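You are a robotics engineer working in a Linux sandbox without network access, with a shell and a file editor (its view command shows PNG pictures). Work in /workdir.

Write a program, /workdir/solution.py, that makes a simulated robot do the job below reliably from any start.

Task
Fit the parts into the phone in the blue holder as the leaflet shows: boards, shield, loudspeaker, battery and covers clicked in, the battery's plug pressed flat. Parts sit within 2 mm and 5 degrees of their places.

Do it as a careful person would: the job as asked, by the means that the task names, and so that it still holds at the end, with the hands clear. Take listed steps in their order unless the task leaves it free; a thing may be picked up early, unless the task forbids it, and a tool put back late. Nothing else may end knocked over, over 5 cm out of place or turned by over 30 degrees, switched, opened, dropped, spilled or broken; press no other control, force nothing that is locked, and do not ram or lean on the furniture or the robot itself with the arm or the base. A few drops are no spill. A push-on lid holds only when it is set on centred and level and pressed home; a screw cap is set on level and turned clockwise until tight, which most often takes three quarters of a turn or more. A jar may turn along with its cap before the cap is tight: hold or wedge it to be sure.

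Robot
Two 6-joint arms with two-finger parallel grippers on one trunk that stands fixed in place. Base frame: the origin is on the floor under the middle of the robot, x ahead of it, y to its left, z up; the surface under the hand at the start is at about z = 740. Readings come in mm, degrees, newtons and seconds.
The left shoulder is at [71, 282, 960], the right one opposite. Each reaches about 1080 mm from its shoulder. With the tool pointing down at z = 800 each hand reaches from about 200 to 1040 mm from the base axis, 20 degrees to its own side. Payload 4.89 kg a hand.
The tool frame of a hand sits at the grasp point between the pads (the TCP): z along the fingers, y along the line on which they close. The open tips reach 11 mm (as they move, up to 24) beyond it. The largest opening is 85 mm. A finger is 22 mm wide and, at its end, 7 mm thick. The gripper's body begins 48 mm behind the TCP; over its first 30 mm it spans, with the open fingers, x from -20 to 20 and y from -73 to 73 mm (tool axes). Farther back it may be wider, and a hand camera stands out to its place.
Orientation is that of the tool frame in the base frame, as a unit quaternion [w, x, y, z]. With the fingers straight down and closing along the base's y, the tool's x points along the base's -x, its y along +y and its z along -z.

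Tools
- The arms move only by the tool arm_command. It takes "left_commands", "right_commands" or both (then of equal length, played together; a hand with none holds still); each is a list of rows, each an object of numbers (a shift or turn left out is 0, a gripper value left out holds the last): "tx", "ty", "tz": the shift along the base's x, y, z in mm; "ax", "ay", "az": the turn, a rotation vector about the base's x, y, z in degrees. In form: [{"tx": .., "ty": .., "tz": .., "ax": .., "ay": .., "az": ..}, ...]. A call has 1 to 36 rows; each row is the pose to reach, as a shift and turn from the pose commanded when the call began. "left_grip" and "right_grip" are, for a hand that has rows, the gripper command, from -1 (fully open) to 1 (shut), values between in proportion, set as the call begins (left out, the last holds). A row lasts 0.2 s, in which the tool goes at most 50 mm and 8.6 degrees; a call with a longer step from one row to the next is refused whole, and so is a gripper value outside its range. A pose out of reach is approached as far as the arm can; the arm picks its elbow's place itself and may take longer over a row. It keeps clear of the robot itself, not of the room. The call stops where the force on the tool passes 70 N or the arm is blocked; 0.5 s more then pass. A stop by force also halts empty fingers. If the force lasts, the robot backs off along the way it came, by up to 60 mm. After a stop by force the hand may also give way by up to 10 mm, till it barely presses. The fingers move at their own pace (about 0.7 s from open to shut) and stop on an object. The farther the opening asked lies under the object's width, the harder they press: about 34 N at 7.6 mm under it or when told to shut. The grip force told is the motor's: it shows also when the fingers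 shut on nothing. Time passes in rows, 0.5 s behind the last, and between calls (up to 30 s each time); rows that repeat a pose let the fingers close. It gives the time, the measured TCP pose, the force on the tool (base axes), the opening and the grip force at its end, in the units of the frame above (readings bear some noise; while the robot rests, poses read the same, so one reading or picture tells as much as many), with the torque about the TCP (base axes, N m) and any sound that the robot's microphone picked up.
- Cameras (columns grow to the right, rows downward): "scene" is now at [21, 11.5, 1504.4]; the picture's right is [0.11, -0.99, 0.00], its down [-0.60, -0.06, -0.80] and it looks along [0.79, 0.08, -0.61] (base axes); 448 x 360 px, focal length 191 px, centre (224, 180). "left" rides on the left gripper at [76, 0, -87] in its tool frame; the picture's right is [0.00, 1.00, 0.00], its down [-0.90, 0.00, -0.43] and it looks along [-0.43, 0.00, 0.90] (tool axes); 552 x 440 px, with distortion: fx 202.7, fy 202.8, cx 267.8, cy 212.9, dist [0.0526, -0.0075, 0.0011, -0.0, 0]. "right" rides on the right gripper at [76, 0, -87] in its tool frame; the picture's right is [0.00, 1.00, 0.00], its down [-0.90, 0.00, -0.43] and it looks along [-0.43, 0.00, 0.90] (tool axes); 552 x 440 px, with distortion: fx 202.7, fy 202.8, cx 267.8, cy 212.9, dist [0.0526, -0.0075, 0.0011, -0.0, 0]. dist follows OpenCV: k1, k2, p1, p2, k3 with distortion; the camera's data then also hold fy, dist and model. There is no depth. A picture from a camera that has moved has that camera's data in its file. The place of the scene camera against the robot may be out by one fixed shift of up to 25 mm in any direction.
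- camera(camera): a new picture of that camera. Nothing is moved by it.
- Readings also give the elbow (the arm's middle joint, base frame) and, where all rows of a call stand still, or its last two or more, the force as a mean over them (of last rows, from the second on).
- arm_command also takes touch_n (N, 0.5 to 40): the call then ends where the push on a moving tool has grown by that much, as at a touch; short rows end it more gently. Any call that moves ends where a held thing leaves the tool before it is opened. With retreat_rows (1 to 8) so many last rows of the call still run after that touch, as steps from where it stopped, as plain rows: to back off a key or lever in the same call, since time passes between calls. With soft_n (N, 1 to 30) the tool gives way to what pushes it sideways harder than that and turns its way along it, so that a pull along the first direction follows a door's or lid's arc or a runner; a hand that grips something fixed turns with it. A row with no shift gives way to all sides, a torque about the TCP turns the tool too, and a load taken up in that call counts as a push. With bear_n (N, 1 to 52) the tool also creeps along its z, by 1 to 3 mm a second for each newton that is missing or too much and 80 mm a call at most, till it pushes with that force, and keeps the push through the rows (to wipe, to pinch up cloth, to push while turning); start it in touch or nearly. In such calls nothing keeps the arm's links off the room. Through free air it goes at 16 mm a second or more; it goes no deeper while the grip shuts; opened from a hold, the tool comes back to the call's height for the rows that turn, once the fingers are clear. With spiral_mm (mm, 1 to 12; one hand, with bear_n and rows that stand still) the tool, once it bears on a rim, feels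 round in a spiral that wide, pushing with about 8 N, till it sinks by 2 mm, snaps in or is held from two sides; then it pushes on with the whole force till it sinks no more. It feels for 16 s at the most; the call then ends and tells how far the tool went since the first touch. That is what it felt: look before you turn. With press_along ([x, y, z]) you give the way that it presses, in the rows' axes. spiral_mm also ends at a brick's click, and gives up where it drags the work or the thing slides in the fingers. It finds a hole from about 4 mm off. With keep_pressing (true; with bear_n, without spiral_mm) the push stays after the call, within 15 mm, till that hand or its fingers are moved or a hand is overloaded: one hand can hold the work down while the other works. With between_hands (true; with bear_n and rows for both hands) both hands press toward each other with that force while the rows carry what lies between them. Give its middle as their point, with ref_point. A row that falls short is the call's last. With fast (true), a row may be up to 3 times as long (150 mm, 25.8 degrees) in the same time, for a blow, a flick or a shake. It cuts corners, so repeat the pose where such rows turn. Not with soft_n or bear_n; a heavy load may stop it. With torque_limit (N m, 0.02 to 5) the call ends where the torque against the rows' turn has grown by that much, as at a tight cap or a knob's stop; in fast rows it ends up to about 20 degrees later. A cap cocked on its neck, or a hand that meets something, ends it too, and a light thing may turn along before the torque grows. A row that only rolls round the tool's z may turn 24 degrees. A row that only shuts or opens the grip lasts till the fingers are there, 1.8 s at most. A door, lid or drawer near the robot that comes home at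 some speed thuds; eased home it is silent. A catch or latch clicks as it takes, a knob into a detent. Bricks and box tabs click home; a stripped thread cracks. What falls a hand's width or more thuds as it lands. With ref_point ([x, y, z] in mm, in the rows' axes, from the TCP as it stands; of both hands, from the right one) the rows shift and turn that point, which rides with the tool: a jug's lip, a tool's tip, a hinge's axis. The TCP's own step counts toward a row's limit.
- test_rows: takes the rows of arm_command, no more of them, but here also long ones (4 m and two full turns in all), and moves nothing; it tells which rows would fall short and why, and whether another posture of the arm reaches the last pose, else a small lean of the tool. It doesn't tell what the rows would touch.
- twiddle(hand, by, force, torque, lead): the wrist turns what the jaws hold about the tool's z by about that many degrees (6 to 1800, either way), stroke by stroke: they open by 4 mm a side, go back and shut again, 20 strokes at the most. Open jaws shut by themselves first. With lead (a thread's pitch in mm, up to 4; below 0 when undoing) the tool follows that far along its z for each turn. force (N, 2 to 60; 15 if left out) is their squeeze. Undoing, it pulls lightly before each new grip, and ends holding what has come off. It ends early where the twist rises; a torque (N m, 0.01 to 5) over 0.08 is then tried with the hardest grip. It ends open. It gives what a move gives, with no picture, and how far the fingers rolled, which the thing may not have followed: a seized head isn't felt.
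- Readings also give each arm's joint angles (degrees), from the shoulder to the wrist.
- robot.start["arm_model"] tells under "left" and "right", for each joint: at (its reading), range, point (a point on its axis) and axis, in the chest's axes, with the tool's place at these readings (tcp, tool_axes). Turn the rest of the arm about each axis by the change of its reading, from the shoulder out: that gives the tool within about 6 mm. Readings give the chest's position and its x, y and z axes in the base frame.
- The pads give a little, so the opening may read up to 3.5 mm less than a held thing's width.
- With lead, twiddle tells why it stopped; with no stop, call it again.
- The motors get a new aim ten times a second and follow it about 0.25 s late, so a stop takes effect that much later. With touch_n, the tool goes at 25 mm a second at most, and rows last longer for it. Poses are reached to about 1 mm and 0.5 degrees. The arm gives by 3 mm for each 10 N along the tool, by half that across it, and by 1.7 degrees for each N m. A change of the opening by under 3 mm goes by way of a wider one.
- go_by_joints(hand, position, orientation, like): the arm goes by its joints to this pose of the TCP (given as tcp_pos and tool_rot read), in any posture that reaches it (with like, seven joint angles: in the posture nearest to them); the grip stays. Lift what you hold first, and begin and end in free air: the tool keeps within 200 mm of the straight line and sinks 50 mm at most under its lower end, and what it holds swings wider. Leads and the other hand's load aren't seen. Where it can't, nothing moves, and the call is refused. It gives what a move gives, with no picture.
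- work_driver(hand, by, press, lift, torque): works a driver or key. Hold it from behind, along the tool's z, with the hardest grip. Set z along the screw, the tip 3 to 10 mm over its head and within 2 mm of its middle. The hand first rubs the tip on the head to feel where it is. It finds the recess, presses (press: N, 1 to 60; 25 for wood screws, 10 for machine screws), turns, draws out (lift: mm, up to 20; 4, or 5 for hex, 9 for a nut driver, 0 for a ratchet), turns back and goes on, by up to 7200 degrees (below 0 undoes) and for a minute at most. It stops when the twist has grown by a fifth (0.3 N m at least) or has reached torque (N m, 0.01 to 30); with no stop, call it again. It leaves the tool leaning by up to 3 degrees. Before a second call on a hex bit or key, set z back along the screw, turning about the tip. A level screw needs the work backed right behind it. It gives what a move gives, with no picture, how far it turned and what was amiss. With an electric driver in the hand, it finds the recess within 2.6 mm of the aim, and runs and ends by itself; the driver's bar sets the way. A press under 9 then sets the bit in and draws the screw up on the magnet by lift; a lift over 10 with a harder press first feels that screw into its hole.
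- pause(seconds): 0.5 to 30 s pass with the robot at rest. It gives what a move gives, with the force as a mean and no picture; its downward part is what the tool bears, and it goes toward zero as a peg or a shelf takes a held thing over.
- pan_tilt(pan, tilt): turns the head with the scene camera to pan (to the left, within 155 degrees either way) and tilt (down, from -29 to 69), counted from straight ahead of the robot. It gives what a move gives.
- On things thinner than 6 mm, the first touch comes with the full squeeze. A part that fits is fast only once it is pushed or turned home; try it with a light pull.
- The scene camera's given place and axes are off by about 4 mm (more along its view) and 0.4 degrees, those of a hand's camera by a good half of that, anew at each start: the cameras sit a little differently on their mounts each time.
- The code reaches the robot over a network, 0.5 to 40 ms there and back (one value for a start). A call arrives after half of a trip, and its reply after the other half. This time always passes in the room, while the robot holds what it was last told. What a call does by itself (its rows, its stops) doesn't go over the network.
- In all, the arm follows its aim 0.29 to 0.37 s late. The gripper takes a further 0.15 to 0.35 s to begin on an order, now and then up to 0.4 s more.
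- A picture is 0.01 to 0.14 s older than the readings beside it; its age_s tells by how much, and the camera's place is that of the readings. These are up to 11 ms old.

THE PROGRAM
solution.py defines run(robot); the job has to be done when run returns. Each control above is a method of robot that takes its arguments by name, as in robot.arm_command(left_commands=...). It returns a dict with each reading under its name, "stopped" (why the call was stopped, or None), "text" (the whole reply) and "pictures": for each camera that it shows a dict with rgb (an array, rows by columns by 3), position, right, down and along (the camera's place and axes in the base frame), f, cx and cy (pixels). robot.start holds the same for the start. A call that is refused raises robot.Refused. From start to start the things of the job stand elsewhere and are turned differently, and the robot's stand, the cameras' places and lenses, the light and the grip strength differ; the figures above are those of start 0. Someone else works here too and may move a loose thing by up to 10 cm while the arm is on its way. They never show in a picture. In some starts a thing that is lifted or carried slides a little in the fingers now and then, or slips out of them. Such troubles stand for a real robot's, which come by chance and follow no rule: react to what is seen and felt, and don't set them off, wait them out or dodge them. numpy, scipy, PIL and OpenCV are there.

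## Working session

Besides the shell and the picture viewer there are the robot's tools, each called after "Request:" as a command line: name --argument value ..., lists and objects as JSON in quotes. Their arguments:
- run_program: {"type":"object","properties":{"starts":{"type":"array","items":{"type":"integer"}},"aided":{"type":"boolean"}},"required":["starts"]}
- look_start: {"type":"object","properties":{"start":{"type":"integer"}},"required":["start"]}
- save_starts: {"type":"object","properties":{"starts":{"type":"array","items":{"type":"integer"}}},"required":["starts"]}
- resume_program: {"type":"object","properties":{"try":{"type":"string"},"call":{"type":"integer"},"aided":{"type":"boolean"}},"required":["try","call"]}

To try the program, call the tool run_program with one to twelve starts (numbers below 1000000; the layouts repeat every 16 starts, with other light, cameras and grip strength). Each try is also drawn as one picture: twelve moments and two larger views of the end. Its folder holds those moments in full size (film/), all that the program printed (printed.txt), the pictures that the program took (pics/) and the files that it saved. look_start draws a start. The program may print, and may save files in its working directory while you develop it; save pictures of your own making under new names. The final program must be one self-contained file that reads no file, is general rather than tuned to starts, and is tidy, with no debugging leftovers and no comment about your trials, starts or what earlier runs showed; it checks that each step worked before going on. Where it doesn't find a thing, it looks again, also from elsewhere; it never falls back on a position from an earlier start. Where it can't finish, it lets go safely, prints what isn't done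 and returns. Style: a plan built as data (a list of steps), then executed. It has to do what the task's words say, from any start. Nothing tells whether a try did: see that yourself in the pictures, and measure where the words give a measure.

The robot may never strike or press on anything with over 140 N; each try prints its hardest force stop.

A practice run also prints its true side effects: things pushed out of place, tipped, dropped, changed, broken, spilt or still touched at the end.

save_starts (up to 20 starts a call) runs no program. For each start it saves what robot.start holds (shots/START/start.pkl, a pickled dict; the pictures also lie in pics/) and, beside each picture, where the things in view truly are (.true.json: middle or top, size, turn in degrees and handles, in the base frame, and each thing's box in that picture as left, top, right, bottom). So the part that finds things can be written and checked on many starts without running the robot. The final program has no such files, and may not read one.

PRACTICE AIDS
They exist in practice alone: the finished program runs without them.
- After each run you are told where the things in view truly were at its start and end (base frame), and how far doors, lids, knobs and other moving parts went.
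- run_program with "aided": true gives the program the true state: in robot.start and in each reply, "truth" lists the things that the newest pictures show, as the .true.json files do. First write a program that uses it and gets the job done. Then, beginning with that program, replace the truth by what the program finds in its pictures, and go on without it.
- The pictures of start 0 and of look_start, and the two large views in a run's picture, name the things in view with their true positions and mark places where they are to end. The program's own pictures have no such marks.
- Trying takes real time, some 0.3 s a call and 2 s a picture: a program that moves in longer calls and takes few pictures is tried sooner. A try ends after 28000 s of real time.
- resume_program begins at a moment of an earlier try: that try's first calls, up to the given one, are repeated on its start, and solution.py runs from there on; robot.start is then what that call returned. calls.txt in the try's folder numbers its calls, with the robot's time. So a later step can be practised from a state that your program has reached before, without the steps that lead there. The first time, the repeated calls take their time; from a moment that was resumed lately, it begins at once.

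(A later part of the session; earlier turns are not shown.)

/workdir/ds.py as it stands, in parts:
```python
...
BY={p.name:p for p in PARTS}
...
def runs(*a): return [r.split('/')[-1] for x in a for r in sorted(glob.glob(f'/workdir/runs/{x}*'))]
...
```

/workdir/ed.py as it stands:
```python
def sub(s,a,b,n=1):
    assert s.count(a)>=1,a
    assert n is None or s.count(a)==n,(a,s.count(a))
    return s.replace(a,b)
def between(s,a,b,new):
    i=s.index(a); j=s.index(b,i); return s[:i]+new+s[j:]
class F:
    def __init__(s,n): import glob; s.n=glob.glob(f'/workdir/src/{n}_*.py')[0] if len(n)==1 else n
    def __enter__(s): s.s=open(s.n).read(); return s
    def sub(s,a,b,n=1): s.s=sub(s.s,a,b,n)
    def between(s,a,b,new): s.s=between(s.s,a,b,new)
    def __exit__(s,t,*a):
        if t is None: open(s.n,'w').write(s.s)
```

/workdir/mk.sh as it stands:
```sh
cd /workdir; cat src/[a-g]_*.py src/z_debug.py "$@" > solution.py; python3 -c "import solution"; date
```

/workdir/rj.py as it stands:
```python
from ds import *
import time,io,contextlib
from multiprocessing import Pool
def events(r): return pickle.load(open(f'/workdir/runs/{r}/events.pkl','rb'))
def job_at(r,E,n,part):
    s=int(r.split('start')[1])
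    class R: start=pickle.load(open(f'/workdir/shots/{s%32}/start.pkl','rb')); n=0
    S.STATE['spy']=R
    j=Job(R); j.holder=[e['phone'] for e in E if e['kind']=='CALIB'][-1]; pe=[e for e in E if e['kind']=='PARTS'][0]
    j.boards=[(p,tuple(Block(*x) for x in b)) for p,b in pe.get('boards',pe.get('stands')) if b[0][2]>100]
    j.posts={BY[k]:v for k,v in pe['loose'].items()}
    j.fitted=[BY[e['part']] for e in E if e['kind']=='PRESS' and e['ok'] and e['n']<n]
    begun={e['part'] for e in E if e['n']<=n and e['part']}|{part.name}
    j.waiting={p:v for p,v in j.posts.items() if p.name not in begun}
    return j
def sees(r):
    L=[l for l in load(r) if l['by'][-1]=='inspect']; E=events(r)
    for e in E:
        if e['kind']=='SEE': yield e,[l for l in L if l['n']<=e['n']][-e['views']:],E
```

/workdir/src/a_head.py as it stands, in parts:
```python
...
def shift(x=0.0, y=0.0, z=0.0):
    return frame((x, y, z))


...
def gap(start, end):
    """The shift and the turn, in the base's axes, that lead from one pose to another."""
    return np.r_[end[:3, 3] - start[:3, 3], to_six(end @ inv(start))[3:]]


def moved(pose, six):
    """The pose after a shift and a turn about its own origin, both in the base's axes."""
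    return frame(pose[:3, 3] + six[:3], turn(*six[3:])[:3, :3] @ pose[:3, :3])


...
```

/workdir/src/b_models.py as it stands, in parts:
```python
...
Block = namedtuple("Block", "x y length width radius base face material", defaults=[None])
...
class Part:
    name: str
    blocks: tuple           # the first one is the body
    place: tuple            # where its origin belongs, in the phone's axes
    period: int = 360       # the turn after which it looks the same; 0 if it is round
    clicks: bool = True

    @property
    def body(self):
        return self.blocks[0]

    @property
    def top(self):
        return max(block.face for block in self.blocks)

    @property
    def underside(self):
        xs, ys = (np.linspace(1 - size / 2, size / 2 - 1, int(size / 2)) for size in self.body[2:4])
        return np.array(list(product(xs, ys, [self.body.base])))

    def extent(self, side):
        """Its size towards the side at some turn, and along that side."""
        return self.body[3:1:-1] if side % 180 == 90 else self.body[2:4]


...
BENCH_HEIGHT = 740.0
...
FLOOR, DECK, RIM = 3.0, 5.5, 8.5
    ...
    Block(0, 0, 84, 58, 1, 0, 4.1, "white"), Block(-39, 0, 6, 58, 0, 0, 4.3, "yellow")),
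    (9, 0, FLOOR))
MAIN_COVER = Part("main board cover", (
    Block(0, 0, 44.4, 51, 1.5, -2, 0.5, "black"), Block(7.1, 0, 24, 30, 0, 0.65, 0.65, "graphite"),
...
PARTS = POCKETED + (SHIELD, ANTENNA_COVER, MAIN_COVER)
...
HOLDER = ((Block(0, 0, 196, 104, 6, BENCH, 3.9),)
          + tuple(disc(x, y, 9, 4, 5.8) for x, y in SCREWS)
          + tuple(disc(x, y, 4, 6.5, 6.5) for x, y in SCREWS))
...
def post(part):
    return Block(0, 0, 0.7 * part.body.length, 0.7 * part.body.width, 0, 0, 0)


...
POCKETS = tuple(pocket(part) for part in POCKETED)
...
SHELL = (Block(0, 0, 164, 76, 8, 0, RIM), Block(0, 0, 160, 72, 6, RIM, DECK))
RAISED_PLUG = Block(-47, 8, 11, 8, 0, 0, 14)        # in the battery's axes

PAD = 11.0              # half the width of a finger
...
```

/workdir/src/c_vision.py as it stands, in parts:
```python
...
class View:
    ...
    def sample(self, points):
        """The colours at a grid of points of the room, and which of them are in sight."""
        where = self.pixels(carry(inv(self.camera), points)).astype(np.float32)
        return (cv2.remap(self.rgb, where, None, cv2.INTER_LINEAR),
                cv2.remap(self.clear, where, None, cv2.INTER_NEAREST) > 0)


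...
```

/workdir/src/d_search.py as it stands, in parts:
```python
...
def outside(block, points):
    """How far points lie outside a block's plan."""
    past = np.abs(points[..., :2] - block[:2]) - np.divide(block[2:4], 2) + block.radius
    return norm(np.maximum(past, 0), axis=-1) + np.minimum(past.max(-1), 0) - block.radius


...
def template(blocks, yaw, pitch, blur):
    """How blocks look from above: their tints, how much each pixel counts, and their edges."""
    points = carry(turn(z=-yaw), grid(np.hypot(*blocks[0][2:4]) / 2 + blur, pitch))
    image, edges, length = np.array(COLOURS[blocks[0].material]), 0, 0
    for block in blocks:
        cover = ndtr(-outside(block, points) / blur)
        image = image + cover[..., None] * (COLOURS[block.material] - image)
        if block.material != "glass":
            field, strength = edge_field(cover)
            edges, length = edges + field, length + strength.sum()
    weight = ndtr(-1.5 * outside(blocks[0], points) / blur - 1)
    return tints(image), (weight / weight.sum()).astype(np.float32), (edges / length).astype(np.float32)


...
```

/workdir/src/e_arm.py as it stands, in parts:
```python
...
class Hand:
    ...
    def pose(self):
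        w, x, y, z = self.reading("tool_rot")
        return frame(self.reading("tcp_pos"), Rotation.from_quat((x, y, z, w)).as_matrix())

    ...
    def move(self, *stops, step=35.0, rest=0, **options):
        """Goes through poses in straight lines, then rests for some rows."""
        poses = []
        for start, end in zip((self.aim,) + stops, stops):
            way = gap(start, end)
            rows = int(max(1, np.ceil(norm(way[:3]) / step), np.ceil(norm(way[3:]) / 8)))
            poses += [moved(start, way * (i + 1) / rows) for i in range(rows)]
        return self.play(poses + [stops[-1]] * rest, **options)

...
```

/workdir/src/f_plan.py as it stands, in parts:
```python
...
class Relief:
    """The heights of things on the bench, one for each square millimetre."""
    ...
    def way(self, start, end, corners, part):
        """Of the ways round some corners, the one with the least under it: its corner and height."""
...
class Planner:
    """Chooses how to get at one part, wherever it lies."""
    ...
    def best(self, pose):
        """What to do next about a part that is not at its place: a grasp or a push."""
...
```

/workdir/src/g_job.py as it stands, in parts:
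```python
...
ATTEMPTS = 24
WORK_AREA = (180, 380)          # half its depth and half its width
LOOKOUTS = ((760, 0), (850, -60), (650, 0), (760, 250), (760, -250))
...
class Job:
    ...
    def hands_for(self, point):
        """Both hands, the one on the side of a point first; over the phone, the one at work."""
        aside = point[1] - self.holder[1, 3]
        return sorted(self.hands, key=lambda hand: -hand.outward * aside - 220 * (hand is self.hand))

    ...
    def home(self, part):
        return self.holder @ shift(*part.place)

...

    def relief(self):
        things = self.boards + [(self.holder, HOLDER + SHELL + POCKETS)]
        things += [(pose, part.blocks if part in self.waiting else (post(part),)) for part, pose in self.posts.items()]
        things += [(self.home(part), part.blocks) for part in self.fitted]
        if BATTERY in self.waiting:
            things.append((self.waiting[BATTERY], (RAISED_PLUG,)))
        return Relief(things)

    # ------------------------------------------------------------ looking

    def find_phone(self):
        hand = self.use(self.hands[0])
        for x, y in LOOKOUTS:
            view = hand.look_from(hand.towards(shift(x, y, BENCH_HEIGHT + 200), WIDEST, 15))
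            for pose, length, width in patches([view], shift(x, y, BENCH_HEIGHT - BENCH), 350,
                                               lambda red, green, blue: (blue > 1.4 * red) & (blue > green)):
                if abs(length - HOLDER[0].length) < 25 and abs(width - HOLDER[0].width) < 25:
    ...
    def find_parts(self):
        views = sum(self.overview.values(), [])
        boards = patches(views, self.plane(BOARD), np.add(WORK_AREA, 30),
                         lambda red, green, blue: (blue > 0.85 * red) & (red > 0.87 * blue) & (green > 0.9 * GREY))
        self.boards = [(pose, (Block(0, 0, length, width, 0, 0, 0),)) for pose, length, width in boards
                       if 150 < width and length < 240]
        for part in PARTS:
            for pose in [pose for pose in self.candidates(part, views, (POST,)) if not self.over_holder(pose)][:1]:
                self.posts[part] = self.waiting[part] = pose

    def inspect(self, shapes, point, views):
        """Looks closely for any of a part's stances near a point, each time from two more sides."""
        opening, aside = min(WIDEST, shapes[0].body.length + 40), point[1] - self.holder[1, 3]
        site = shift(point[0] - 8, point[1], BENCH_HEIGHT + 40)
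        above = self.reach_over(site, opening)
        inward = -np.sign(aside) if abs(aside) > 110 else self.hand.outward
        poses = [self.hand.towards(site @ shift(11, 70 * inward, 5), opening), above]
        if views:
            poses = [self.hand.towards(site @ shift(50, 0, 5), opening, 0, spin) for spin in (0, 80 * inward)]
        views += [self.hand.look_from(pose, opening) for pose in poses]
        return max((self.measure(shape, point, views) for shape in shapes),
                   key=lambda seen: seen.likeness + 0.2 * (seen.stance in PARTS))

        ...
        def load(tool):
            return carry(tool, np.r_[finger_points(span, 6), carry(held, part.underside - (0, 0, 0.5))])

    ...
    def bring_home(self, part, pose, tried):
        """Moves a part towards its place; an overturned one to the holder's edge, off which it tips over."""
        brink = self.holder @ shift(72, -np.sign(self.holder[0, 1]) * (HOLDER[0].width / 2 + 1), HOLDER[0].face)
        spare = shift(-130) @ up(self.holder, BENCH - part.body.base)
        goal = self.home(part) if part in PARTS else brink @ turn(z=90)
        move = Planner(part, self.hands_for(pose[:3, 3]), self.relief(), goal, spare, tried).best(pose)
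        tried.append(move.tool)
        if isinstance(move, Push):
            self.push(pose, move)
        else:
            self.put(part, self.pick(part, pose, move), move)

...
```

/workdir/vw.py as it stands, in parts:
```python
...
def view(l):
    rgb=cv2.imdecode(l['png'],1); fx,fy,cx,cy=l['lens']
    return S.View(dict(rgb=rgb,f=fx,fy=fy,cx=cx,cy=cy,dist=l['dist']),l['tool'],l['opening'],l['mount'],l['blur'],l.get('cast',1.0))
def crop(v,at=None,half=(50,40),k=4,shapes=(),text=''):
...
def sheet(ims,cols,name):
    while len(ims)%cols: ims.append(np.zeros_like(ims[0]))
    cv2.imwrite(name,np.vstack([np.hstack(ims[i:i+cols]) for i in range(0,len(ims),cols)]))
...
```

```bash
cd /workdir && python3 - <<'E'
import pickle,numpy as np
np.set_printoptions(precision=1,suppress=True,linewidth=200)
C=pickle.load(open('runs/021_start21/calls.pkl','rb'))
for n,name,k,r in C:
    if 850<=n<=866 and name=='arm_command':
        rows=k.get('right_commands') or k.get('left_commands')
        print(n,len(rows),[round(v,1) for v in rows[-1].values()],r['right_tcp_pos'],r['right_joint angles'])
s=pickle.load(open('shots/21/start.pkl','rb'))
print(s['arm_model'])
E
```

```text
850 14 [-0.0, -0.1, -0.1, -5.6, 0.0, 79.8] [920.5, -118.0, 805.5] [11.1, 70.0, 0.0, 29.6, 103.6, 90.8, -69.1]
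852 15 [-9.5, -46.0, 0.1, 2.8, 3.3, -80.0] [910.0, -164.0, 805.1] [8.1, 67.6, 0.0, 33.4, 101.0, 89.9, 7.9]
854 7 [-0.6, 70.0, -4.5, -0.0, -2.0, -0.0] [910.2, -94.2, 800.5] [12.6, 72.1, 0.0, 25.4, 99.4, 90.4, 12.5]
856 5 [20.9, 0.0, 4.5, -0.0, -6.0, -0.0] [930.9, -94.3, 805.7] [12.7, 71.4, 0.0, 28.0, 107.0, 91.7, 12.4]
858 14 [0.0, 0.0, -0.0, -11.1, -0.0, 79.2] [931.2, -94.6, 805.7] [12.7, 71.2, 0.0, 28.5, 107.6, 91.9, -67.3]
860 27 [-30.7, -17.6, -19.4, -12.5, 0.2, 178.1] [913.0, -103.4, 800.3] [11.1, 69.6, 0.0, 31.1, 104.1, 87.0, -175.6]
861 3 [0.0, 0.0, 10.0, 0.0, 0.0, -0.0] [912.0, -103.5, 810.0] [11.1, 68.9, 0.0, 31.0, 103.4, 87.0, -175.5]
862 26 [-1.1, -59.6, -4.6, -4.5, -5.2, 173.2] [912.0, -103.4, 810.0] [11.1, 68.9, 0.0, 31.0, 103.4, 87.0, -175.5]
863 3 [0.0, 0.0, 10.0, 0.0, 0.0, -0.0] [911.9, -103.4, 820.0] [11.1, 68.4, 0.0, 30.5, 102.4, 87.0, -175.5]
864 25 [-372.0, -336.6, 170.0, -4.5, -5.2, 173.2] [851.4, -104.8, 919.8] [11.9, 52.5, 0.0, 46.9, 103.2, 87.5, -175.1]
865 24 [-311.4, -335.2, 70.2, -5.2, -4.5, 172.6] [850.3, -105.1, 919.9] [11.9, 52.3, 0.0, 47.2, 103.2, 87.5, -175.2]
866 3 [0.0, 0.0, 0.0, 0.0, 0.0, 0.0] [850.3, -105.1, 920.0] [11.9, 52.3, 0.0, 47.2, 103.2, 87.5, -175.2]
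{'left': {'at': [0.34, 15.81, 0.0, 88.85, 104.66, 90.0, 0.33], 'range': [[-170.0, 170.0], [-95.0, 112.0], [0.0, 0.0], [2.0, 164.0], [-66.0, 273.0], [-170.0, 170.0], [-175.0, 175.0]], 'point': [[60.0, 420.0, 0.0], [59.2, 282.0, 0.0], [59.2, 282.0, 0.0], [175.8, 412.3, 408.9], [555.0, 410.1, 309.7], [554.2, 283.1, 309.7], [654.2, 282.5, 209.7]], 'axis': [[0.0, 0.0, -1.0], [0.0059, 1.0, 0.0], [0.0, 0.0, 0.0], [0.0059, 1.0, 0.0], [-0.0059, -1.0, 0.0], [1.0, -0.0059, 0.0], [0.0, 0.0001, 1.0]], 'slides': [False, False, False, False, False, False, False], 'tcp': [654.2, 282.5, 67.7], 'tool_axes': [[-1.0, 0.0002, 0.0], [0.0002, 1.0, -0.0001], [0.0, -0.0001, -1.0]]}, 'right': {'at': [9.23, 3.1, 0.0, 108.39, 111.49, 90.0, 9.24], 'range': [[-170.0, 170.0], [-95.0, 112.0], [0.0, 0.0], [2.0, 164.0], [-66.0, 273.0], [-170.0, 170.0], [-175.0, 175.0]], 'point': [[60.0, -420.0, 0.0], [37.9, -283.8, 0.0], [37.9, -283.8, 0.0], [81.6, -409.4, 424.4], [441.6, -350.9, 280.8], [421.2, -225.6, 280.8], [519.9, -209.5, 180.8]], 'axis': [[0.0, 0.0, 1.0], [-0.1604, 0.9871, 0.0], [0.0, 0.0, 0.0], [-0.1604, 0.9871, 0.0], [0.1604, -0.9871, 0.0], [-0.9871, -0.1604, 0.0], [0.0, 0.0, -1.0]], 'slides': [False, False, False, False, False, False, False], 'tcp': [519.9, -209.5, 38.7], 'tool_axes': [[-1.0, 0.0002, 0.0], [0.0002, 1.0, 0.0], [0.0, 0.0, -1.0]]}}
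```

```bash
cd /workdir && cat ds.py d30.py && python3 - <<'E'
import pickle,numpy as np
np.set_printoptions(precision=0,suppress=True,linewidth=200)
lay=pickle.load(open('lay.pkl','rb'))
PH=[(815,-50),(865,50),(765,-50),(915,-100),(865,-50),(965,-50),(915,-100),(815,-50),(815,-150),(915,0),(865,-100),(765,-100),(765,50),(765,0),(865,50),(815,0)]
names=sorted({k for s in range(16) for k in lay[s]})
for k in names:
    P=np.array([np.array(lay[s][k]['centre'][:2])-PH[s] for s in range(16) if k in lay[s]])
    print(k,len(P),P.min(0),P.max(0))
E
```

```text
from vw import *
from solution import *
import glob
PH=[(815,-50),(865,50),(765,-50),(915,-100),(865,-50),(965,-50),(915,-100),(815,-50),(815,-150),(915,0),(865,-100),(765,-100),(765,50),(765,0),(865,50),(815,0)]
BY={p.name:p for p in PARTS}
GREY=64
def runs(*a): return [r.split('/')[-1] for x in a for r in sorted(glob.glob(f'/workdir/runs/{x}*'))]
def phone_of(r): return shift(*PH[int(r.split('start')[1])%16],750)@turn(z=-90)
def g(hx,hy,pitch,z):
    x,y=np.meshgrid(np.arange(-hx,hx+1e-6,pitch),np.arange(hy,-hy-1e-6,-pitch)); return np.dstack([x,y,np.full_like(x,z)])
def casts(r,L):
    out={}
    for side in ('left','right'):
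        cs=[]
        for l in L:
            if l['by'][-1]=='calibrate' and l['side']==side:
                c,ok=view(l).sample(carry(phone_of(r),g(75,34,2,4))); ok[:,20:64]=False; cs.append(np.median(c[ok],0))
        cs=np.array(cs); out[side]=np.median(cs,0)/GREY
    return out
def bview(l,cast):
    v=view(l); v.cast=cast[l['side']]; return v
from rj import *
def one(r):
    out=[]; seen=set()
    for e,ls,E in sees(r):
        p=BY[e['part']]; t=e['truth']; key=(p.name,*np.round(e['point'][:2]/12),e['views'],t['tilt'])
        if p.clicks or key in seen: continue
        seen.add(key); j=job_at(r,E,e['n'],p); vs=[view(l) for l in ls]
        near=np.abs(e['point'][:2]-t['centre'][:2]).max()<13
        own=min(norm(e['point'][:2]-j.posts[p][:2,3]),norm(e['point'][:2]-j.home(p)[:2,3]))<12
        if not near and not own: continue
        t0=time.process_time(); m=[j.measure(s,e['point'],vs) for s in stances(p)]
        out.append((p.name[:9],near,t['tilt'],r[-2:],e['n'],len(vs),[round(float(x[0]),2) for x in m],[round(float(norm(x[2][:2,3]-t['centre'][:2])),1) for x in m],round(time.process_time()-t0)))
    return out
if __name__=='__main__':
    R=sum(Pool(2).map(one,runs(*sys.argv[1:]),1),[]); pickle.dump(R,open('d30.pkl','wb'))
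    for n in sorted({x[0] for x in R}):
        a=np.array([x[6]+[x[8]] for x in R if x[0]==n and x[1] and x[2]<10]); print(n,len(a),'min',a.min(0),'max',a.max(0),'margin',(a[:,0]-a[:,1:3].max(1)).min())
    for x in sorted(R):
        if not x[1] or x[2]>=10: print(*x)
battery parts board 13 [ -88. -263.] [  19. -205.]
battery ribbon plug 9 [-129. -193.] [ -38. -134.]
burnt heater 11 [ 50. 405.] [ 50. 405.]
charging board 16 [ -43. -270.] [  63. -207.]
copper shield can 16 [-107.  149.] [-17. 193.]
earpiece 16 [-170.  252.] [-72. 323.]
empty phone frame 9 [0. 0.] [0. 0.]
front camera 16 [-167.  138.] [-70. 209.]
heater stand 11 [-10. 405.] [-10. 405.]
hot air gun leaflet 2 [249. 555.] [249. 555.]
knurled ring nut 16 [-145.  415.] [-145.  415.]
loudspeaker box 16 [ -37. -217.] [  68. -154.]
main board 16 [-107.  210.] [-25. 254.]
main board cover 16 [-35. 239.] [ 46. 287.]
main camera 16 [-167.  195.] [-85. 264.]
new heater 14 [-10. 405.] [-10. 405.]
phone leaflet 6 [209. -79.] [284.  88.]
purple cloth 6 [  20. -578.] [  20. -578.]
red scrap tray 1 [  0. 725.] [  0. 725.]
small parts board 12 [-95. 208.] [-13. 250.]
steel heater tube 16 [-70. 405.] [-70. 405.]
vibration motor 16 [-36. 159.] [ 49. 211.]
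white antenna cover 16 [ -50. -327.] [  75. -264.]
wide camera 16 [-111.  267.] [-15. 312.]
yellow-edged phone battery 16 [-141. -265.] [ -38. -181.]
```

```bash
cd /workdir && python3 - <<'E'
import pickle,numpy as np
lay=pickle.load(open('lay.pkl','rb'))
for s in range(16):
    T=lay[s]; t=np.array(T['steel heater tube']['centre'][:2])
    print(s,[(k[:4],(np.array(T[k]['centre'][:2])-t).tolist(),T[k]['yaw']) for k in ('earpiece','wide camera','main board cover')])
E
grep -a "SEE earpiece" runs/021_*/printed.txt | grep -a -v "tilt 0 \[75" | awk '{print}' | cut -c10-150 | sed 's/printed.txt://; s/  */ /g' | head -30
```

```text
0 [('earp', [-36.0, -105.0], -104.0), ('wide', [23.0, -115.0], -107.0), ('main', [89.0, -158.0], -102.0)]
1 [('earp', [-66.0, -137.0], -90.0), ('wide', [-6.0, -131.0], -93.0), ('main', [69.0, -156.0], -88.0)]
2 [('earp', [-54.0, -153.0], -69.0), ('wide', [0.0, -126.0], -72.0), ('main', [79.0, -123.0], -67.0)]
3 [('earp', [-93.0, -109.0], -94.0), ('wide', [-33.0, -107.0], -97.0), ('main', [40.0, -138.0], -92.0)]
4 [('earp', [-58.0, -98.0], -103.0), ('wide', [1.0, -106.0], -106.0), ('main', [68.0, -148.0], -101.0)]
5 [('earp', [-97.0, -93.0], -95.0), ('wide', [-37.0, -93.0], -98.0), ('main', [35.0, -126.0], -93.0)]
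6 [('earp', [-51.0, -120.0], -101.0), ('wide', [9.0, -126.0], -104.0), ('main', [77.0, -166.0], -99.0)]
7 [('earp', [-95.0, -124.0], -80.0), ('wide', [-37.0, -109.0], -83.0), ('main', [41.0, -121.0], -78.0)]
8 [('earp', [-100.0, -136.0], -86.0), ('wide', [-41.0, -127.0], -89.0), ('main', [35.0, -148.0], -84.0)]
9 [('earp', [-69.0, -109.0], -85.0), ('wide', [-10.0, -99.0], -88.0), ('main', [66.0, -118.0], -83.0)]
10 [('earp', [-24.0, -100.0], -97.0), ('wide', [36.0, -102.0], -100.0), ('main', [107.0, -136.0], -95.0)]
11 [('earp', [-29.0, -87.0], -101.0), ('wide', [31.0, -93.0], -104.0), ('main', [99.0, -132.0], -99.0)]
12 [('earp', [-2.0, -82.0], -113.0), ('wide', [55.0, -100.0], -116.0), ('main', [114.0, -152.0], -111.0)]
13 [('earp', [-56.0, -85.0], -114.0), ('wide', [1.0, -104.0], -117.0), ('main', [59.0, -158.0], -112.0)]
14 [('earp', [-70.0, -149.0], -85.0), ('wide', [-11.0, -138.0], -88.0), ('main', [66.0, -157.0], -83.0)]
15 [('earp', [-17.0, -120.0], -93.0), ('wide', [43.0, -117.0], -96.0), ('main', [116.0, -147.0], -91.0)]
start16/[193] SEE earpiece -0.00 u2 [ 737.1 -121.6 740. ] -90.1 tilt 0 T[737, -122, 742] -90 tilt 180 [740, 744]
start16/[197] SEE earpiece 0.08 u4 [ 737. -121.7 740. ] -88.7 tilt 0 T[737, -122, 742] -90 tilt 180 [740, 744]
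start16/[203] SEE earpiece -1.31 u2 [ 806.1 -154.3 744.8] -86.8 tilt 14 T[737, -122, 742] -90 tilt 180 [740, 744]
start16/[207] SEE earpiece 0.05 u2 [846.7 -5.6 755.5] -0.3 tilt 0 T[737, -122, 742] -90 tilt 180 [740, 744]
start16/[211] SEE earpiece 0.14 u4 [850. -5.1 757.1] -2.5 tilt 59 T[737, -122, 742] -90 tilt 180 [740, 744]
start16/[215] SEE earpiece -0.10 u2 [ 791.2 -126.2 760.5] -62.9 tilt 66 T[737, -122, 742] -90 tilt 180 [740, 744]
start16/[219] SEE earpiece 0.06 u2 [848. 11.4 755.5] -178.2 tilt 0 T[737, -122, 742] -90 tilt 180 [740, 744]
start16/[223] SEE earpiece 0.05 u4 [851.4 -5.4 753. ] -5.2 tilt 47 T[737, -122, 742] -90 tilt 180 [740, 744]
start16/[227] SEE earpiece -0.07 u2 [ 826. -116. 758.2] -179.6 tilt 0 T[737, -122, 742] -90 tilt 180 [740, 744]
start16/[243] SEE earpiece 0.07 u2 off [-3. -3.3 5.5 -0. 0. ] T[737, -122, 742] -90 tilt 180 [740, 744]
start16/[247] SEE earpiece 0.18 u4 off [ 0.2 0.3 0.1 -0.4 16.1] T[737, -122, 742] -90 tilt 180 [740, 744]
start16/[251] SEE earpiece 0.08 u2 [851.3 -3.4 755. ] -160.3 tilt 72 T[737, -122, 742] -90 tilt 180 [740, 744]
start16/[255] SEE earpiece 0.08 u4 [851.6 -1.3 752.7] -176.8 tilt 48 T[737, -122, 742] -90 tilt 180 [740, 744]
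start16/[259] SEE earpiece 0.04 u2 [843.8 12.3 763.7] -0.7 tilt 20 T[737, -122, 742] -90 tilt 180 [740, 744]
start16/[263] SEE earpiece 0.07 u4 [851.2 -2. 752.5] -176.9 tilt 43 T[737, -122, 742] -90 tilt 180 [740, 744]
start16/[267] SEE earpiece 0.08 u2 [843.2 9.4 762.8] 0.1 tilt 0 T[737, -122, 742] -90 tilt 180 [740, 744]
start16/[271] SEE earpiece 0.10 u4 [851.5 1.6 752.6] -173.2 tilt 52 T[737, -122, 742] -90 tilt 180 [740, 744]
start16/[287] SEE earpiece -0.11 u2 [ 737.1 -121.8 740. ] -89.8 tilt 0 T[737, -122, 742] -90 tilt 180 [740, 744]
start16/[291] SEE earpiece -0.66 u2 [ 598.6 -309.5 733.3] -11.5 tilt 22 T[737, -122, 742] -90 tilt 180 [740, 744]
start16/[295] SEE earpiece -0.14 u2 [ 737.2 -121.7 740. ] -89.5 tilt 0 T[737, -122, 742] -90 tilt 180 [740, 744]
start16/[299] SEE earpiece 0.05 u2 [843.8 -3.8 762.2] -179.0 tilt 0 T[737, -122, 742] -90 tilt 180 [740, 744]
start16/[303] SEE earpiece 0.06 u4 [851.1 14. 753.7] -2.8 tilt 45 T[737, -122, 742] -90 tilt 180 [740, 744]
start16/[307] SEE earpiece 0.10 u2 [847.6 3.5 755.5] -0.3 tilt 0 T[737, -122, 742] -90 tilt 180 [740, 744]
start16/[311] SEE earpiece 0.06 u4 [847.7 10.6 755.5] -179.6 tilt 0 T[737, -122, 742] -90 tilt 180 [740, 744]
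start16/[315] SEE earpiece -0.02 u2 off [-1. 1.1 -1.9 1.1 15.5] T[737, -122, 742] -90 tilt 180 [740, 744]
start16/[319] SEE earpiece 0.04 u4 off [-1.5 -0.4 3.9 1.5 38.2] T[737, -122, 742] -90 tilt 180 [740, 744]
start16/[329] SEE earpiece -0.02 u2 off [ 0.1 -2.1 2.5 -0.1 0. ] T[737, -122, 742] -90 tilt 180 [740, 744]
start16/[333] SEE earpiece 0.05 u4 off [-1.1 -1. 4.6 1.8 40. ] T[737, -122, 742] -90 tilt 180 [740, 744]
start16/[347] SEE earpiece 0.11 b2 [ 737. -121.9 740. ] -89.7 tilt 0 T[737, -122, 742] -90 tilt 180 [740, 744]
start16/[351] SEE earpiece -0.02 u4 [ 737. -122. 740.] -90.0 tilt 0 T[737, -122, 742] -90 tilt 180 [740, 744]
```

```bash
cd /workdir && cat > d32.py <<'E'
from rj import *
ims=[];seen=set()
for r in runs('021','020'):
    for e,ls,E in sees(r):
        t=e['truth']; p=BY[e['part']]
        if p.clicks or t['tilt']<60 or np.abs(e['point'][:2]-t['centre'][:2]).max()>13: continue
        key=(r,p.name,t['tilt']//45)
        if key in seen: continue
        seen.add(key); v=view(ls[1]); c=v.sample(np.array([[[*t['centre'][:2],t['foot_top_z'][1]]]],float))[0][0,0]/v.cast
        ims.append(crop(v,np.array(t['centre']),(25,20),5,text=f"{r[1:3]}_{r[-2:]} {e['n']} {p.name[:4]} {t['tilt']} {e['score']:.2f}{'ube'[e.get('stance',0)]}")); print(r,e['n'],p.name,t['tilt'],c.round())
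sheet(ims,6,'pics/v.png')
E
python3 d32.py | grep earp
```

```text
021_start16 193 earpiece 180 [31. 30. 32.]
021_start19 160 earpiece 180 [30. 29. 31.]
021_start21 340 earpiece 90 [24. 21. 22.]
021_start26 414 earpiece 180 [28. 28. 29.]
021_start29 437 earpiece 180 [25. 25. 27.]
```

View /workdir/pics/v.png

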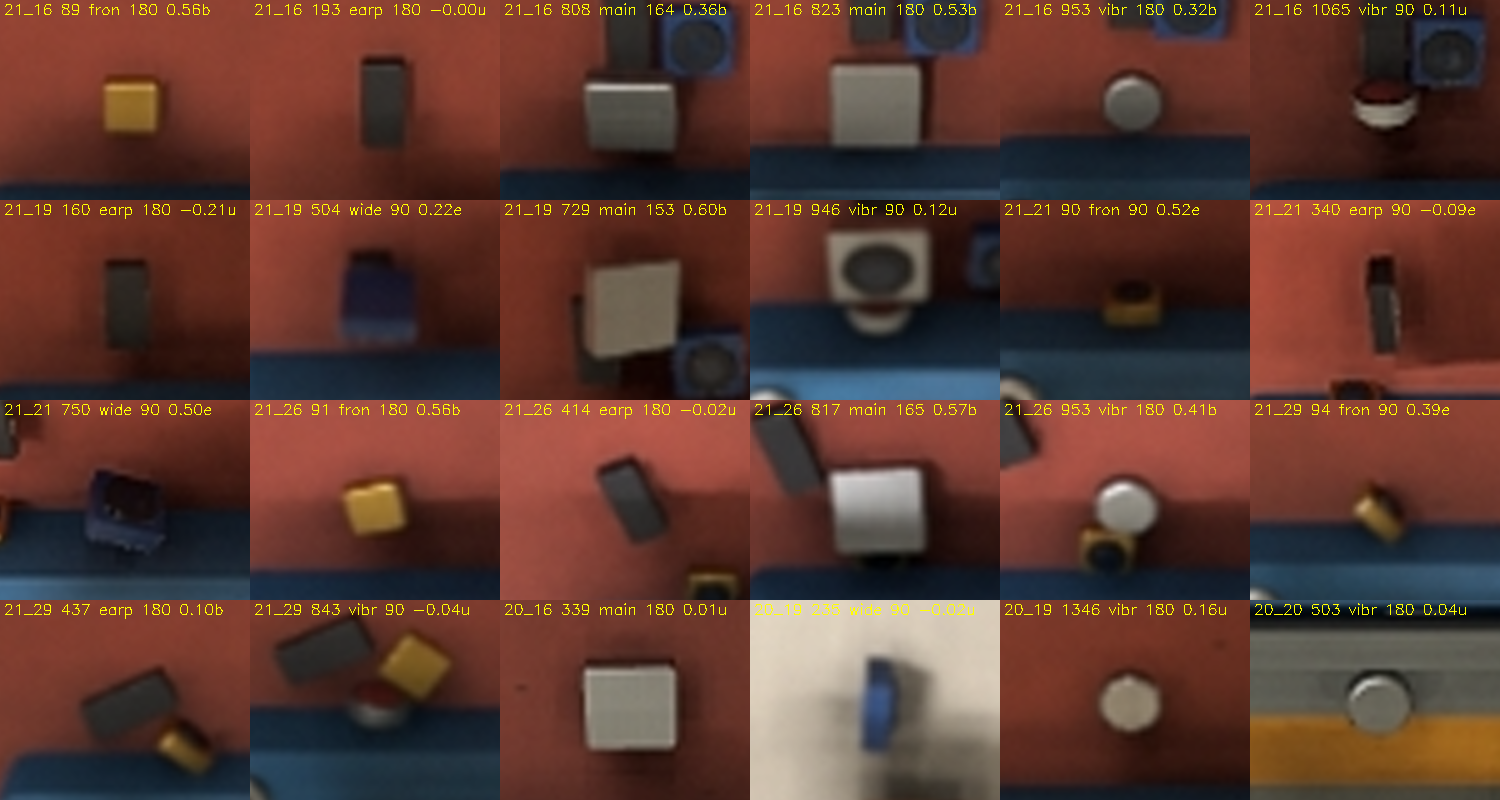

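```bash
cd /workdir && python3 - <<'E'
import pickle,numpy as np
np.set_printoptions(precision=2,suppress=True,linewidth=200)
R=pickle.load(open('d30.pkl','rb'))
for n in sorted({x[0] for x in R}):
    a=np.array([x[6] for x in R if x[0]==n and x[1] and x[2]<10]); m=a[:,0]-a[:,1:3].max(1); print(n,len(a),'min',a.min(0),'med',np.median(a,0),'max',a.max(0),'margin',np.sort(m)[:4])
for x in sorted(R):
    if not x[1] or x[2]>=10: print(*x)
E
```

```text
earpiece 16 min [ 0.26 -0.35 -0.3 ] med [ 0.47 -0.07  0.11] max [0.56 0.08 0.39] margin [0.09 0.16 0.21 0.21]
front cam 18 min [ 0.17 -0.07 -0.2 ] med [0.27 0.05 0.05] max [0.36 0.26 0.44] margin [-0.27 -0.1   0.    0.07]
main came 16 min [ 0.34 -0.07 -0.1 ] med [0.53 0.01 0.15] max [0.64 0.13 0.45] margin [0.07 0.13 0.16 0.18]
vibration 12 min [ 0.38 -0.21  0.  ] med [0.52 0.01 0.15] max [0.6  0.26 0.3 ] margin [0.2  0.27 0.3  0.34]
wide came 16 min [ 0.35  0.3  -0.09] med [0.44 0.41 0.18] max [0.54 0.5  0.33] margin [-0.04 -0.01  0.    0.01]
earpiece False 90 27 248 2 [-0.03, 0.11, -0.08] [58.8, 58.8, 58.9] 4
earpiece False 90 27 316 4 [-0.1, -0.22, -0.03] [59.0, 59.4, 63.1] 6
earpiece True 30 17 166 2 [0.41, 0.09, 0.12] [0.4, 1.2, 3.7] 5
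front cam False 156 16 118 2 [-0.11, -0.02, -0.15] [54.6, 53.5, 51.5] 4
main came False 180 16 315 2 [-0.08, 0.03, 0.06] [175.4, 173.3, 169.9] 3
main came True 180 16 339 2 [0.01, 0.56, 0.25] [0.4, 0.3, 10.6] 4
main came True 180 16 343 4 [0.01, 0.56, -0.06] [0.3, 0.4, 6.4] 5
vibration True 180 19 1346 2 [0.16, 0.49, 0.04] [1.5, 1.4, 5.1] 2
vibration True 180 19 1350 4 [0.13, 0.45, 0.03] [1.5, 1.4, 5.2] 3
vibration True 180 19 1857 2 [0.06, 0.42, 0.2] [2.2, 0.6, 2.0] 1
vibration True 180 19 1861 4 [0.02, 0.37, 0.16] [1.3, 0.6, 2.1] 2
vibration True 180 20 503 2 [0.06, 0.31, 0.21] [0.3, 0.6, 18.2] 2
vibration True 180 20 507 4 [0.05, 0.35, 0.17] [0.6, 0.7, 15.8] 2
wide came True 90 19 235 2 [-0.02, 0.11, 0.38] [3.6, 4.7, 0.7] 3
wide came True 90 19 307 2 [-0.02, 0.35, 0.34] [2.3, 3.6, 0.7] 2
wide came True 90 19 898 2 [-0.14, 0.1, 0.35] [1.3, 2.2, 0.9] 2
```

```bash
cd /workdir && cp -r src old/src4 && python3 - <<'E'
from ed import *
with F('d') as f:
    f.sub("weight = ndtr(-1.5 * outside(blocks[0], points) / blur - 1)","weight = ndtr(-1.5 * outside(blocks[0], points) / blur - (1 if blocks[1:] else 2.2))")
with F('e') as f:
    f.sub("""            way = gap(start, end)
            rows =""","""            way = gap(start, end)
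            if moved(start, way / 2)[0, 0] > 0.5:       # the wrist cannot turn round by the far side
                way[3:] *= 1 - 360 / norm(way[3:])
            rows =""")
with F('b') as f:
    f.sub("""    clicks: bool = True
""","""    clicks: bool = True
    spurs: tuple = ()       # what stands up from it while it is loose
""")
    f.sub("""    (9, 0, FLOOR))
""","""    (9, 0, FLOOR), spurs=(Block(-47, 8, 11, 8, 0, 0, 14),))
""")
    f.sub("RAISED_PLUG = Block(-47, 8, 11, 8, 0, 0, 14)        # in the battery's axes\n","")
with F('g') as f:
    f.between("    def relief(self):","    # ------------------------------------------------------------ looking","""    def relief(self, *more):
        return Relief([*self.boards, (self.holder, HOLDER + SHELL + POCKETS),
                       *((pose, (post(part),)) for part, pose in self.posts.items()),
                       *((pose, part.blocks + part.spurs) for part, pose in self.waiting.items()),
                       *((self.home(part), part.blocks) for part in self.fitted), *more])

""")
    f.sub("""        move = Planner(part, self.hands_for(pose[:3, 3]), self.relief(), goal, spare, tried).best(pose)
""","""        relief = self.relief((pose, part.spurs))
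        move = Planner(part, self.hands_for(pose[:3, 3]), relief, goal, spare, tried).best(pose)
""")
    f.sub("WORK_AREA = (180, 380) ","WORK_AREA = (180, 350) ")
    f.sub("np.add(WORK_AREA, 30)","np.add(WORK_AREA, 50)")
    f.sub("site = shift(point[0] - 8, point[1], BENCH_HEIGHT + 40)","site = shift(point[0] - 8, self.holder[1, 3] + np.clip(aside, -310, 310), BENCH_HEIGHT + 40)")
    f.sub("seen.likeness + 0.2 * (seen.stance in PARTS))","seen.likeness + min(seen.likeness, 0.2) * (seen.stance in PARTS))")
E
sh mk.sh && export OMP_NUM_THREADS=1 OPENBLAS_NUM_THREADS=1 && time python3 d30.py 021 | cut -c1-110 | awk '/min/ || /earp|vibr|wide/' | head -80
```

```text
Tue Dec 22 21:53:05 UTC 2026
earpiece 5 min [ 0.41 -0.2   0.11  4.  ] max [ 0.52 -0.01  0.46  4.  ] margin 0.06
front cam 16 min [ 0.05 -0.24 -0.    1.  ] max [0.4  0.37 0.36 6.  ] margin -0.31
main came 15 min [ 0.35 -0.14 -0.1   1.  ] max [0.62 0.16 0.23 5.  ] margin 0.16
vibration 6 min [ 0.48 -1.14 -0.43  1.  ] max [0.67 0.17 0.22 3.  ] margin 0.27999999999999997
wide came 17 min [0.32 0.32 0.01 1.  ] max [0.47 0.49 0.33 5.  ] margin -0.03999999999999998
earpiece False 90 21 356 2 [-0.01, 0.21, 0.13] [167.5, 167.0, 166.5] 4
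earpiece False 90 21 360 4 [0.14, 0.15, 0.08] [167.6, 167.2, 166.3] 5
earpiece False 90 21 402 2 [0.03, 0.24, 0.09] [167.3, 167.1, 168.0] 4
earpiece False 90 21 406 4 [0.12, 0.22, 0.08] [167.1, 167.0, 168.7] 3
earpiece False 180 16 243 2 [0.07, -0.02, -0.08] [169.2, 168.7, 171.7] 3
earpiece False 180 16 247 4 [0.18, -0.16, -0.17] [168.1, 168.2, 175.2] 7
earpiece False 180 19 168 2 [-0.01, -0.09, -0.06] [163.4, 164.2, 162.3] 6
earpiece False 180 19 172 4 [0.05, -0.01, -0.02] [164.1, 163.4, 162.9] 6
earpiece False 180 19 218 2 [-0.02, -0.02, -0.09] [163.7, 162.9, 162.1] 6
earpiece False 180 19 222 4 [-0.03, -0.14, 0.0] [163.6, 163.7, 163.7] 6
earpiece False 180 26 454 2 [0.07, -0.15, -0.01] [182.1, 181.5, 192.4] 6
earpiece False 180 26 458 4 [0.21, -0.13, -0.01] [180.0, 180.3, 192.6] 7
earpiece False 180 29 507 2 [0.16, 0.05, -0.02] [165.4, 165.9, 163.7] 6
earpiece False 180 29 511 4 [0.15, -0.16, 0.08] [164.4, 166.3, 171.3] 7
earpiece True 90 21 340 2 [-0.73, -0.66, 0.09] [1.8, 1.8, 0.6] 7
earpiece True 90 21 344 4 [-0.71, -0.66, 0.05] [2.0, 2.0, 0.7] 9
earpiece True 180 16 193 2 [-0.0, 0.36, -0.03] [0.4, 0.4, 4.6] 7
earpiece True 180 16 197 4 [0.08, 0.29, -0.21] [0.3, 0.3, 3.7] 8
earpiece True 180 16 287 2 [-0.11, 0.3, 0.03] [0.2, 0.1, 2.7] 6
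earpiece True 180 16 351 4 [-0.02, 0.29, -0.01] [0.1, 0.0, 0.9] 8
earpiece True 180 19 160 2 [-0.21, 0.14, -0.13] [0.3, 0.3, 2.2] 6
earpiece True 180 19 254 2 [-0.15, 0.24, 0.1] [0.5, 0.6, 1.8] 5
earpiece True 180 19 418 4 [-0.09, 0.28, -0.2] [0.4, 0.3, 1.7] 6
earpiece True 180 26 414 2 [-0.02, 0.24, -0.46] [0.6, 0.7, 3.0] 5
earpiece True 180 26 418 4 [0.04, 0.22, -0.4] [0.6, 0.7, 3.0] 6
earpiece True 180 26 516 2 [-0.16, 0.17, -0.58] [0.5, 0.4, 2.7] 8
earpiece True 180 29 437 2 [-0.13, 0.28, 0.1] [0.1, 0.2, 1.5] 6
earpiece True 180 29 441 4 [-0.02, 0.23, -0.16] [0.2, 0.2, 1.9] 7
vibration True 90 16 1065 2 [0.11, 0.3, 0.18] [19.0, 1.1, 4.7] 3
vibration True 90 16 1069 4 [-0.19, -0.55, 0.2] [3.0, 4.5, 4.5] 4
vibration True 90 16 1073 2 [0.11, 0.21, 0.24] [21.7, 1.7, 6.8] 3
vibration True 90 16 1077 4 [0.02, -0.45, 0.0] [16.5, 13.7, 1.5] 2
vibration True 90 19 946 2 [0.12, -0.03, 0.18] [12.0, 13.0, 13.5] 3
vibration True 90 19 950 4 [-0.0, 0.08, 0.22] [8.1, 12.4, 12.8] 4
vibration True 90 19 1024 2 [0.09, 0.14, 0.34] [15.6, 20.7, 6.0] 3
vibration True 90 19 1028 4 [0.0, -0.23, 0.42] [10.3, 10.7, 4.1] 4
vibration True 90 19 1039 2 [0.17, 0.17, 0.42] [26.5, 24.8, 6.0] 3
vibration True 90 19 1095 2 [0.2, 0.35, 0.35] [10.7, 1.3, 6.0] 2
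vibration True 90 29 843 2 [-0.04, -0.06, -0.1] [26.9, 3.3, 5.7] 3
vibration True 90 29 847 4 [-0.02, -0.2, 0.01] [8.4, 13.1, 11.2] 4
vibration True 90 29 851 2 [0.14, 0.25, -0.04] [22.5, 22.8, 25.9] 4
vibration True 90 29 855 4 [0.03, -0.44, 0.09] [8.6, 9.0, 12.6] 5
vibration True 90 29 929 2 [0.17, 0.14, 0.1] [3.0, 3.2, 14.3] 4
vibration True 90 29 933 4 [0.1, -0.27, 0.11] [2.3, 15.1, 8.7] 4
vibration True 180 16 953 2 [0.08, 0.48, -0.2] [1.4, 0.7, 1.1] 3
vibration True 180 16 957 4 [0.14, 0.5, -0.05] [0.6, 0.7, 4.0] 4
vibration True 180 26 953 2 [0.13, 0.54, 0.28] [0.4, 0.5, 20.0] 2
vibration True 180 26 957 4 [0.16, 0.52, -0.3] [0.2, 0.2, 1.0] 3
wide came True 24 16 552 2 [0.3, 0.32, 0.1] [0.7, 1.3, 10.4] 3
wide came True 24 16 556 4 [0.31, 0.33, 0.2] [0.9, 1.3, 4.9] 2
wide came True 25 16 539 2 [0.29, 0.31, 0.25] [0.7, 0.9, 9.2] 3
wide came True 25 16 543 4 [0.31, 0.32, 0.2] [0.7, 0.9, 4.8] 3
wide came True 26 16 530 2 [0.3, 0.3, 0.2] [0.3, 1.1, 15.2] 4
wide came True 90 19 504 2 [-0.25, 0.17, 0.27] [3.0, 3.1, 1.8] 3
wide came True 90 19 508 4 [-0.17, 0.17, 0.18] [1.0, 3.2, 0.6] 4
wide came True 90 19 512 2 [-0.1, 0.04, 0.35] [13.7, 13.6, 2.7] 4
wide came True 90 19 516 4 [-0.3, 0.08, 0.27] [4.1, 2.4, 0.9] 6
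wide came True 90 19 543 2 [0.09, 0.48, 0.6] [17.6, 2.4, 0.2] 4
wide came True 90 19 547 4 [0.06, 0.12, 0.58] [23.1, 10.7, 0.1] 4
wide came True 90 19 558 2 [0.09, 0.18, 0.5] [15.3, 1.0, 0.7] 1
wide came True 90 19 562 4 [0.1, 0.08, 0.52] [14.7, 2.8, 0.2] 2
wide came True 90 19 588 2 [0.1, 0.2, 0.48] [8.6, 6.3, 1.4] 4
wide came True 90 19 592 4 [0.13, 0.19, 0.42] [10.2, 12.6, 0.9] 4
wide came True 90 19 604 2 [0.12, 0.5, 0.58] [14.3, 1.8, 0.1] 2
wide came True 90 19 608 4 [0.14, 0.16, 0.58] [14.3, 20.9, 0.2] 1
wide came True 90 21 750 2 [-0.15, 0.26, 0.51] [2.3, 13.7, 0.2] 3
wide came True 90 21 754 4 [-0.2, 0.05, 0.51] [3.1, 3.4, 0.2] 4
wide came True 90 21 765 2 [-0.14, 0.13, 0.35] [11.2, 11.1, 0.6] 6
wide came True 90 21 769 4 [-0.24, 0.16, 0.44] [2.8, 19.7, 0.6] 7
wide came True 90 21 855 2 [-0.18, 0.08, 0.37] [3.9, 15.3, 0.2] 3
wide came True 90 21 859 4 [-0.22, 0.06, 0.36] [3.0, 11.1, 0.1] 7
real	5m17.596s
user	9m53.074s
sys	0m1.231s
```

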